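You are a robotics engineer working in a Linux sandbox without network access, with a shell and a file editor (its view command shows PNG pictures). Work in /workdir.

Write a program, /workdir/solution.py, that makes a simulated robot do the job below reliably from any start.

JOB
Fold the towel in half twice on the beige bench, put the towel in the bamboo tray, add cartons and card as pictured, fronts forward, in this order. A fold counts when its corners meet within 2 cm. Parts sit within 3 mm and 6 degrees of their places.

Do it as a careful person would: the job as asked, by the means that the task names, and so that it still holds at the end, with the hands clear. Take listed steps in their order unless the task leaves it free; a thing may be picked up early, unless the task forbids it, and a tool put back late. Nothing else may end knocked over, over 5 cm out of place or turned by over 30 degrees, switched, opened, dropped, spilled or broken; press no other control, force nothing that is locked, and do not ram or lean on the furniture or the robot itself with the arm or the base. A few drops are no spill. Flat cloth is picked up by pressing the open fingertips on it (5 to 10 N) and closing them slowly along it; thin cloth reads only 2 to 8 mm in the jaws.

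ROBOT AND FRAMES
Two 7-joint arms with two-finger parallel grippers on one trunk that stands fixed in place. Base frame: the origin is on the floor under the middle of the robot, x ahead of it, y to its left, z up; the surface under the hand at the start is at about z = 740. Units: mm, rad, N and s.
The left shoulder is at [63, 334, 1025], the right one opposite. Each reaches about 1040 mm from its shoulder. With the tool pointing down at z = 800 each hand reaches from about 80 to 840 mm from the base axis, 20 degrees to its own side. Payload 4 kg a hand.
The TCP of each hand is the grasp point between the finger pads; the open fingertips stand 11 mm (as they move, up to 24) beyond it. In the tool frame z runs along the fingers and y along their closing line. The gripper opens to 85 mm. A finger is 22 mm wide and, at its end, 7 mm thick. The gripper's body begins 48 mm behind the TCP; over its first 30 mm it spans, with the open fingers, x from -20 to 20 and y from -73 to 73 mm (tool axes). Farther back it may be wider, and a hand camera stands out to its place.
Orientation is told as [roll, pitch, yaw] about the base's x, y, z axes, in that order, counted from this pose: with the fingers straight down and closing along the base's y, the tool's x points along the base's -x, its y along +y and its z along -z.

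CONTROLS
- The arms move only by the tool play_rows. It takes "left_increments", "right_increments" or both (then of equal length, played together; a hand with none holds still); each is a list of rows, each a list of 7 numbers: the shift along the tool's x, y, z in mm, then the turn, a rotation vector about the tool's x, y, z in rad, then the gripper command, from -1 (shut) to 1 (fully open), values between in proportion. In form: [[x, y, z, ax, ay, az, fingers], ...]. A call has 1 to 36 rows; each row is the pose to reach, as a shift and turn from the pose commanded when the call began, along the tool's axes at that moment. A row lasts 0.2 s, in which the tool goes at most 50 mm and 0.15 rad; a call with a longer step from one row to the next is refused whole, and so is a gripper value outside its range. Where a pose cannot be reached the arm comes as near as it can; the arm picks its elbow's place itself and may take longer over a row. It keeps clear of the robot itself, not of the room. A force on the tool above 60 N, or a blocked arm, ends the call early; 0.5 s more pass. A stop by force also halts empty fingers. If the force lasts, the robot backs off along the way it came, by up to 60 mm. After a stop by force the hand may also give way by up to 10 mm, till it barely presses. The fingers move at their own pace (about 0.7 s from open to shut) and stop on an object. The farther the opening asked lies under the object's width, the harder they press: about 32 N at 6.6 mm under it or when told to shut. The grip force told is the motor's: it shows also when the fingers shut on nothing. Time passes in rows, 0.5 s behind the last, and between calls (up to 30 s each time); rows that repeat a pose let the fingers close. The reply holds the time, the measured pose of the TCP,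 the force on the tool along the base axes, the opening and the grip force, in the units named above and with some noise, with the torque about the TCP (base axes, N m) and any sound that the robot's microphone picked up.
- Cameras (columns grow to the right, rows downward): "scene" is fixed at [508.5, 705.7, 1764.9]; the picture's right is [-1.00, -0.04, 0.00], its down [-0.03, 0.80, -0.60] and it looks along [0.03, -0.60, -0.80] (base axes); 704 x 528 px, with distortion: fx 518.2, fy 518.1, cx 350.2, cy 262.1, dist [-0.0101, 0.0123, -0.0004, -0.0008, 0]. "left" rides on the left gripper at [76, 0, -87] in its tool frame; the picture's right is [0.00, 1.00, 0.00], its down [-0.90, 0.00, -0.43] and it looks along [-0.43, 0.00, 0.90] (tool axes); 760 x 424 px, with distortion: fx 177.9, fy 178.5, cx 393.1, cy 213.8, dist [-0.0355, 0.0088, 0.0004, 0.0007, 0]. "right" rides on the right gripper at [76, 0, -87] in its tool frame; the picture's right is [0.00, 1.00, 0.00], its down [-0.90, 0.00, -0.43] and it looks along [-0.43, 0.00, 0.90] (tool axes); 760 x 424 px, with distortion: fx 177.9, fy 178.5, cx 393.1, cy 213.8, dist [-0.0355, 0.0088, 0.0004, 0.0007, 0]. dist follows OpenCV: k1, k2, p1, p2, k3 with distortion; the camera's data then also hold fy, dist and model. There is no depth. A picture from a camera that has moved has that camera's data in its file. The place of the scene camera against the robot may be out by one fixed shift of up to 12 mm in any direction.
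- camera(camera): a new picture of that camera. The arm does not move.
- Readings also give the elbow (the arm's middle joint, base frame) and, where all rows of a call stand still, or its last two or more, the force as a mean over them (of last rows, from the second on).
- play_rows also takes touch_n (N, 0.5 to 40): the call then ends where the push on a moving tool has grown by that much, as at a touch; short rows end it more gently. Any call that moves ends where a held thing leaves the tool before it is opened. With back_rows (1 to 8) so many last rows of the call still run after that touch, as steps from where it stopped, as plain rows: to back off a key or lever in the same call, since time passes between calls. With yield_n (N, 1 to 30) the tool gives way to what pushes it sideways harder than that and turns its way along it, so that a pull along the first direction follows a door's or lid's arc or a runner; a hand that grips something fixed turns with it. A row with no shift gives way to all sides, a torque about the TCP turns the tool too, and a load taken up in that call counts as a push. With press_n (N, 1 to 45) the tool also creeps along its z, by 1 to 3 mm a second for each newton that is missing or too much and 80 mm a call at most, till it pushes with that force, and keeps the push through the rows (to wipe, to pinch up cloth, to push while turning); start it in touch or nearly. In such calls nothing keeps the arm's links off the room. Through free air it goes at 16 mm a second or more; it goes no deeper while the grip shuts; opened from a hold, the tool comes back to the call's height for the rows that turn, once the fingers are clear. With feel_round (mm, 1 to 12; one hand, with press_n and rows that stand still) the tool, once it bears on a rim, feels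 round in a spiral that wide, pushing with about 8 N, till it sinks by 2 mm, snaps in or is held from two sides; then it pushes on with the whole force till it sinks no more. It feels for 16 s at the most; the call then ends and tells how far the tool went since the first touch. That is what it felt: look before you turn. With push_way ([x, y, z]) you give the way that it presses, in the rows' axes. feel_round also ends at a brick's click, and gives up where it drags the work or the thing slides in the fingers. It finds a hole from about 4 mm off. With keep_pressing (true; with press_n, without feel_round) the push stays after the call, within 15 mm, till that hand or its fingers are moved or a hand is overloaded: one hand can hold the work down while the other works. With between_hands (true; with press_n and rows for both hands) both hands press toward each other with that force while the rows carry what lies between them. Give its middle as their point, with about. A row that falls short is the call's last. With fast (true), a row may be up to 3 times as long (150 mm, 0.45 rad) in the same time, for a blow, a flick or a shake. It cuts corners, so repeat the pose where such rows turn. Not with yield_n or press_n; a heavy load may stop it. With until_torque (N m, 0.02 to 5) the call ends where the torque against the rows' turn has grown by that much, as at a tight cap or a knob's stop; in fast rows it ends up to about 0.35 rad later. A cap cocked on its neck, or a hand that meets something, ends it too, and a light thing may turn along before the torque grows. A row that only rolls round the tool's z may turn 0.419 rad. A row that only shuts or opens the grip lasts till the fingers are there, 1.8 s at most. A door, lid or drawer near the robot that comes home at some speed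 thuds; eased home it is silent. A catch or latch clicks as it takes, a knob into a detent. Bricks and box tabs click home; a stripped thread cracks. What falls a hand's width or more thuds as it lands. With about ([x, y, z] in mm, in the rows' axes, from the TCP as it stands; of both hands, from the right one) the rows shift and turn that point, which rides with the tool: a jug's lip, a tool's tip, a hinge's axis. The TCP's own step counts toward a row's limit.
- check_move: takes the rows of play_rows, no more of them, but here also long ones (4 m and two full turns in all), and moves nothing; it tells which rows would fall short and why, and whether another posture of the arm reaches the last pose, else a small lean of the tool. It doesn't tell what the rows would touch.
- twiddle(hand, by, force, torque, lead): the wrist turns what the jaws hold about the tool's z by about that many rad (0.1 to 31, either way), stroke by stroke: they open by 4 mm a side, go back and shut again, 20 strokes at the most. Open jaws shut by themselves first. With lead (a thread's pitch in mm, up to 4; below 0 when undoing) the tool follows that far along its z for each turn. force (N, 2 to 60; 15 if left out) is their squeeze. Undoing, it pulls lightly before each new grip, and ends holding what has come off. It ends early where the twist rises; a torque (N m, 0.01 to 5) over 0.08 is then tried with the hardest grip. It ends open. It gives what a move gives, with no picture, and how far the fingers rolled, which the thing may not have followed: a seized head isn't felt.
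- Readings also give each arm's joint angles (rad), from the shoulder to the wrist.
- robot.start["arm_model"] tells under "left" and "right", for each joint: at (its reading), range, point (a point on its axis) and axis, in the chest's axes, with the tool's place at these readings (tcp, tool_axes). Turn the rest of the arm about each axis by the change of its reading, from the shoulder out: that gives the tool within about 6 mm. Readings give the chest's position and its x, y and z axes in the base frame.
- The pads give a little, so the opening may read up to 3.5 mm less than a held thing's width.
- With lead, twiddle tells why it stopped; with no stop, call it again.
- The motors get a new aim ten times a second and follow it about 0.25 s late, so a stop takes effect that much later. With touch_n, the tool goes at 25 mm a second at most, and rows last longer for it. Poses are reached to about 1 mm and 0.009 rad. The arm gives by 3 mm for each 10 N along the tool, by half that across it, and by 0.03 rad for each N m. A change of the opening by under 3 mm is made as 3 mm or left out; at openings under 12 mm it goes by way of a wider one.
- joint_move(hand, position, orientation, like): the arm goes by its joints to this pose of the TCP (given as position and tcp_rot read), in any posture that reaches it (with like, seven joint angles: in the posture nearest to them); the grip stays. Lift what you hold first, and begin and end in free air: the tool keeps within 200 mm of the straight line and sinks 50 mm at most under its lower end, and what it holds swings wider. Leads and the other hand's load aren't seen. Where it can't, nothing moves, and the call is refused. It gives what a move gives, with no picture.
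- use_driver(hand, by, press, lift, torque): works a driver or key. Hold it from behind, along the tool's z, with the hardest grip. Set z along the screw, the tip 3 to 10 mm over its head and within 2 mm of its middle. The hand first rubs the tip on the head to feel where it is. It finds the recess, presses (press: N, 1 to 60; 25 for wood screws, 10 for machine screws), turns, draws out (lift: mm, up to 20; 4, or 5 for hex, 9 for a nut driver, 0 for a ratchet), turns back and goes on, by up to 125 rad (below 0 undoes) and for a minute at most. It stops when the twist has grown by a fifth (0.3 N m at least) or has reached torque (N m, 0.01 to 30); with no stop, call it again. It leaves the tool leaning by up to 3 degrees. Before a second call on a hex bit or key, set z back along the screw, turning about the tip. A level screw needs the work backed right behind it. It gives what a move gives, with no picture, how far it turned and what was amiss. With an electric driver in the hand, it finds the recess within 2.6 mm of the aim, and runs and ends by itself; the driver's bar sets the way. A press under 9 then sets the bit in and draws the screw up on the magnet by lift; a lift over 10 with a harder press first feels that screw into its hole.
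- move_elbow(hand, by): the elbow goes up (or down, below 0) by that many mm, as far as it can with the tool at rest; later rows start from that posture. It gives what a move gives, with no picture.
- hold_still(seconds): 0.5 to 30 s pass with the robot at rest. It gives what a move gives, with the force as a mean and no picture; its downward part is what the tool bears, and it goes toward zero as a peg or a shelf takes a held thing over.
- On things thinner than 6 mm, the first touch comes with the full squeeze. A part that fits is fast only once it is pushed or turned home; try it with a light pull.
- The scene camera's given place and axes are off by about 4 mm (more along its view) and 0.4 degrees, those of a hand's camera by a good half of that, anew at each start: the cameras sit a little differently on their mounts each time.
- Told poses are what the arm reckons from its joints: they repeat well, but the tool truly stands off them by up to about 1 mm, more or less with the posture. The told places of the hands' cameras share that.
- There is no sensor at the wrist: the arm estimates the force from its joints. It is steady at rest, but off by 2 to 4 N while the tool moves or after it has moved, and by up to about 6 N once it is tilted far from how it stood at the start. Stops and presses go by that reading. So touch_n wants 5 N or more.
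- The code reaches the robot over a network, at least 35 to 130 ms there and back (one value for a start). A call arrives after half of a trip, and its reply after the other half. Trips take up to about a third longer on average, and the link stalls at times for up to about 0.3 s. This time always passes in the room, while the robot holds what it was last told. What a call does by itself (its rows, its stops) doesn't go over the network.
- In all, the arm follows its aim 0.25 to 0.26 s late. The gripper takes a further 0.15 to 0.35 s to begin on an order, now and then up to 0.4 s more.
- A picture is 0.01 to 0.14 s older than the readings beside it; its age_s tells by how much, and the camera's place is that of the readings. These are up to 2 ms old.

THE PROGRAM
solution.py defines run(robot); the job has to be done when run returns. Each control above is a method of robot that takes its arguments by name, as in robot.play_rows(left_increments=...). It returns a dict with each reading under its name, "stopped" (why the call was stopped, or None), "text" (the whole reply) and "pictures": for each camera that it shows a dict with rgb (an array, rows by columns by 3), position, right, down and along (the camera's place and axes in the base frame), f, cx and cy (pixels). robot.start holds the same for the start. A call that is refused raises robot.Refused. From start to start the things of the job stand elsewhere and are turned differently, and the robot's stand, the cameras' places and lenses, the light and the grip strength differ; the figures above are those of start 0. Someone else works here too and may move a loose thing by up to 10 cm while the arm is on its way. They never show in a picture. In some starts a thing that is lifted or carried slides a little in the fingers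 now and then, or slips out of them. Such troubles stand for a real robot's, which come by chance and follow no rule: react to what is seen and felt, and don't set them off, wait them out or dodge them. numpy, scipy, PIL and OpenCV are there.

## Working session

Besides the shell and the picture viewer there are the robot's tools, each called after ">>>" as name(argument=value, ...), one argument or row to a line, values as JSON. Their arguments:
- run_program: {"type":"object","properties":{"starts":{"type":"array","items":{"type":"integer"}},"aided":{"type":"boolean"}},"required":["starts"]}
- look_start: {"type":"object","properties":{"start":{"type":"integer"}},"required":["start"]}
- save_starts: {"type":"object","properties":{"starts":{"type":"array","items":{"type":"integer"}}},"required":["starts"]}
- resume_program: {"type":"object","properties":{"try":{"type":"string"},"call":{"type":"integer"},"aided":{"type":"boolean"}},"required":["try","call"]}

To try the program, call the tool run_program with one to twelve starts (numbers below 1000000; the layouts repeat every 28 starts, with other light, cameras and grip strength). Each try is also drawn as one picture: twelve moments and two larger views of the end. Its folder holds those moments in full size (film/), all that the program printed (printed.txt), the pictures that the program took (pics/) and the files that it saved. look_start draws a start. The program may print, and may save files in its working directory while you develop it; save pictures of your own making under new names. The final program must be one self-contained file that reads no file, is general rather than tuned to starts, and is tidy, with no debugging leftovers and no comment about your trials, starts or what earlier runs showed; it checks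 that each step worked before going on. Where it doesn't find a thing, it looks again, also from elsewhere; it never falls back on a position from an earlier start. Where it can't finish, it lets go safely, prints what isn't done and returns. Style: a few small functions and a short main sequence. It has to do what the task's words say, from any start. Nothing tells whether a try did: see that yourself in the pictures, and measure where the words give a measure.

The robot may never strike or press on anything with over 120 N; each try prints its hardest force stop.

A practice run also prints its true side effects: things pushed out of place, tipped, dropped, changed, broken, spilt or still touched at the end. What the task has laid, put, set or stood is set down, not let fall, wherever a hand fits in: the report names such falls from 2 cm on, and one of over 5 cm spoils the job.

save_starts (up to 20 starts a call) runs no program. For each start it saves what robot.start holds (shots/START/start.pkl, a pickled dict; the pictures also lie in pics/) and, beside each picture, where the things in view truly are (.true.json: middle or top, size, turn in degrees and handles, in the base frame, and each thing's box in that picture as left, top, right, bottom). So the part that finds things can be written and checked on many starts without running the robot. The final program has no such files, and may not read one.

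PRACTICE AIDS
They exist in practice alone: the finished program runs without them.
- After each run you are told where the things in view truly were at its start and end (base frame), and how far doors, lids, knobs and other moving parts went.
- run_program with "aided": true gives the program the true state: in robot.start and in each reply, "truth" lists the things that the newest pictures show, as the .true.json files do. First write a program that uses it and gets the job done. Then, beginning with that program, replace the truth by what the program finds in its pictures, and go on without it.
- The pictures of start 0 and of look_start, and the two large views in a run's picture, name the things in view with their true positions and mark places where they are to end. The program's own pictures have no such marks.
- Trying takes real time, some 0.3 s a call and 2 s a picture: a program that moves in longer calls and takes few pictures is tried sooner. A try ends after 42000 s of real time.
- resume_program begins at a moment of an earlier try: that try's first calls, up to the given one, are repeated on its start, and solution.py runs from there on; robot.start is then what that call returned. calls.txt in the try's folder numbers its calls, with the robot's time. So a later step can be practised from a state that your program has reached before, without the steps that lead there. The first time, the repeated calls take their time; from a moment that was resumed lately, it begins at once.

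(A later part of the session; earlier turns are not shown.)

View /workdir/v/m1.png

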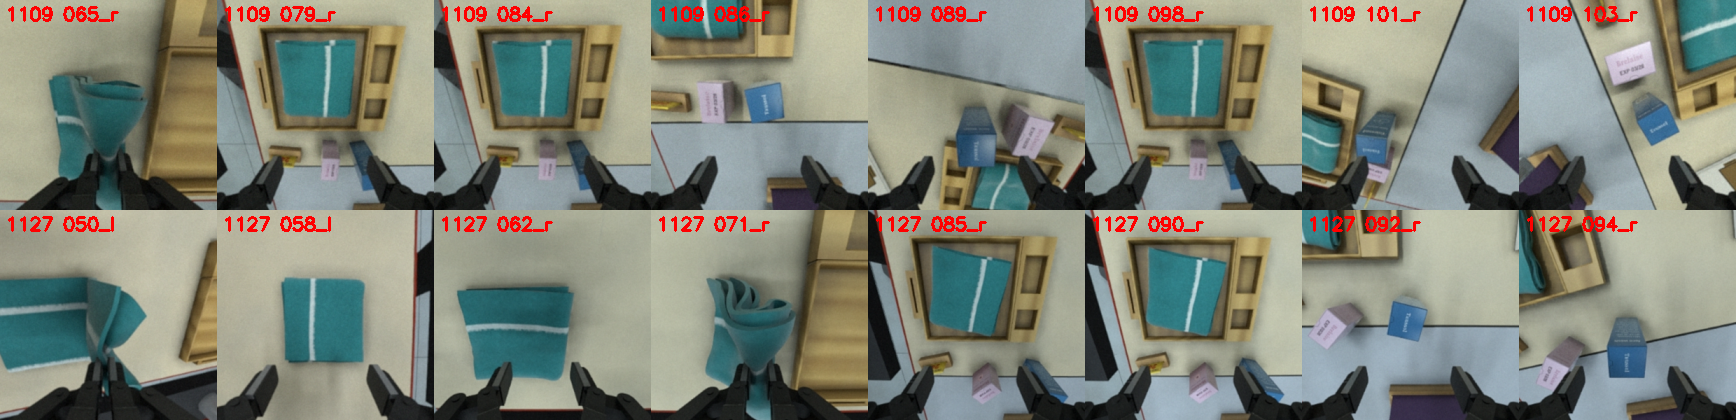

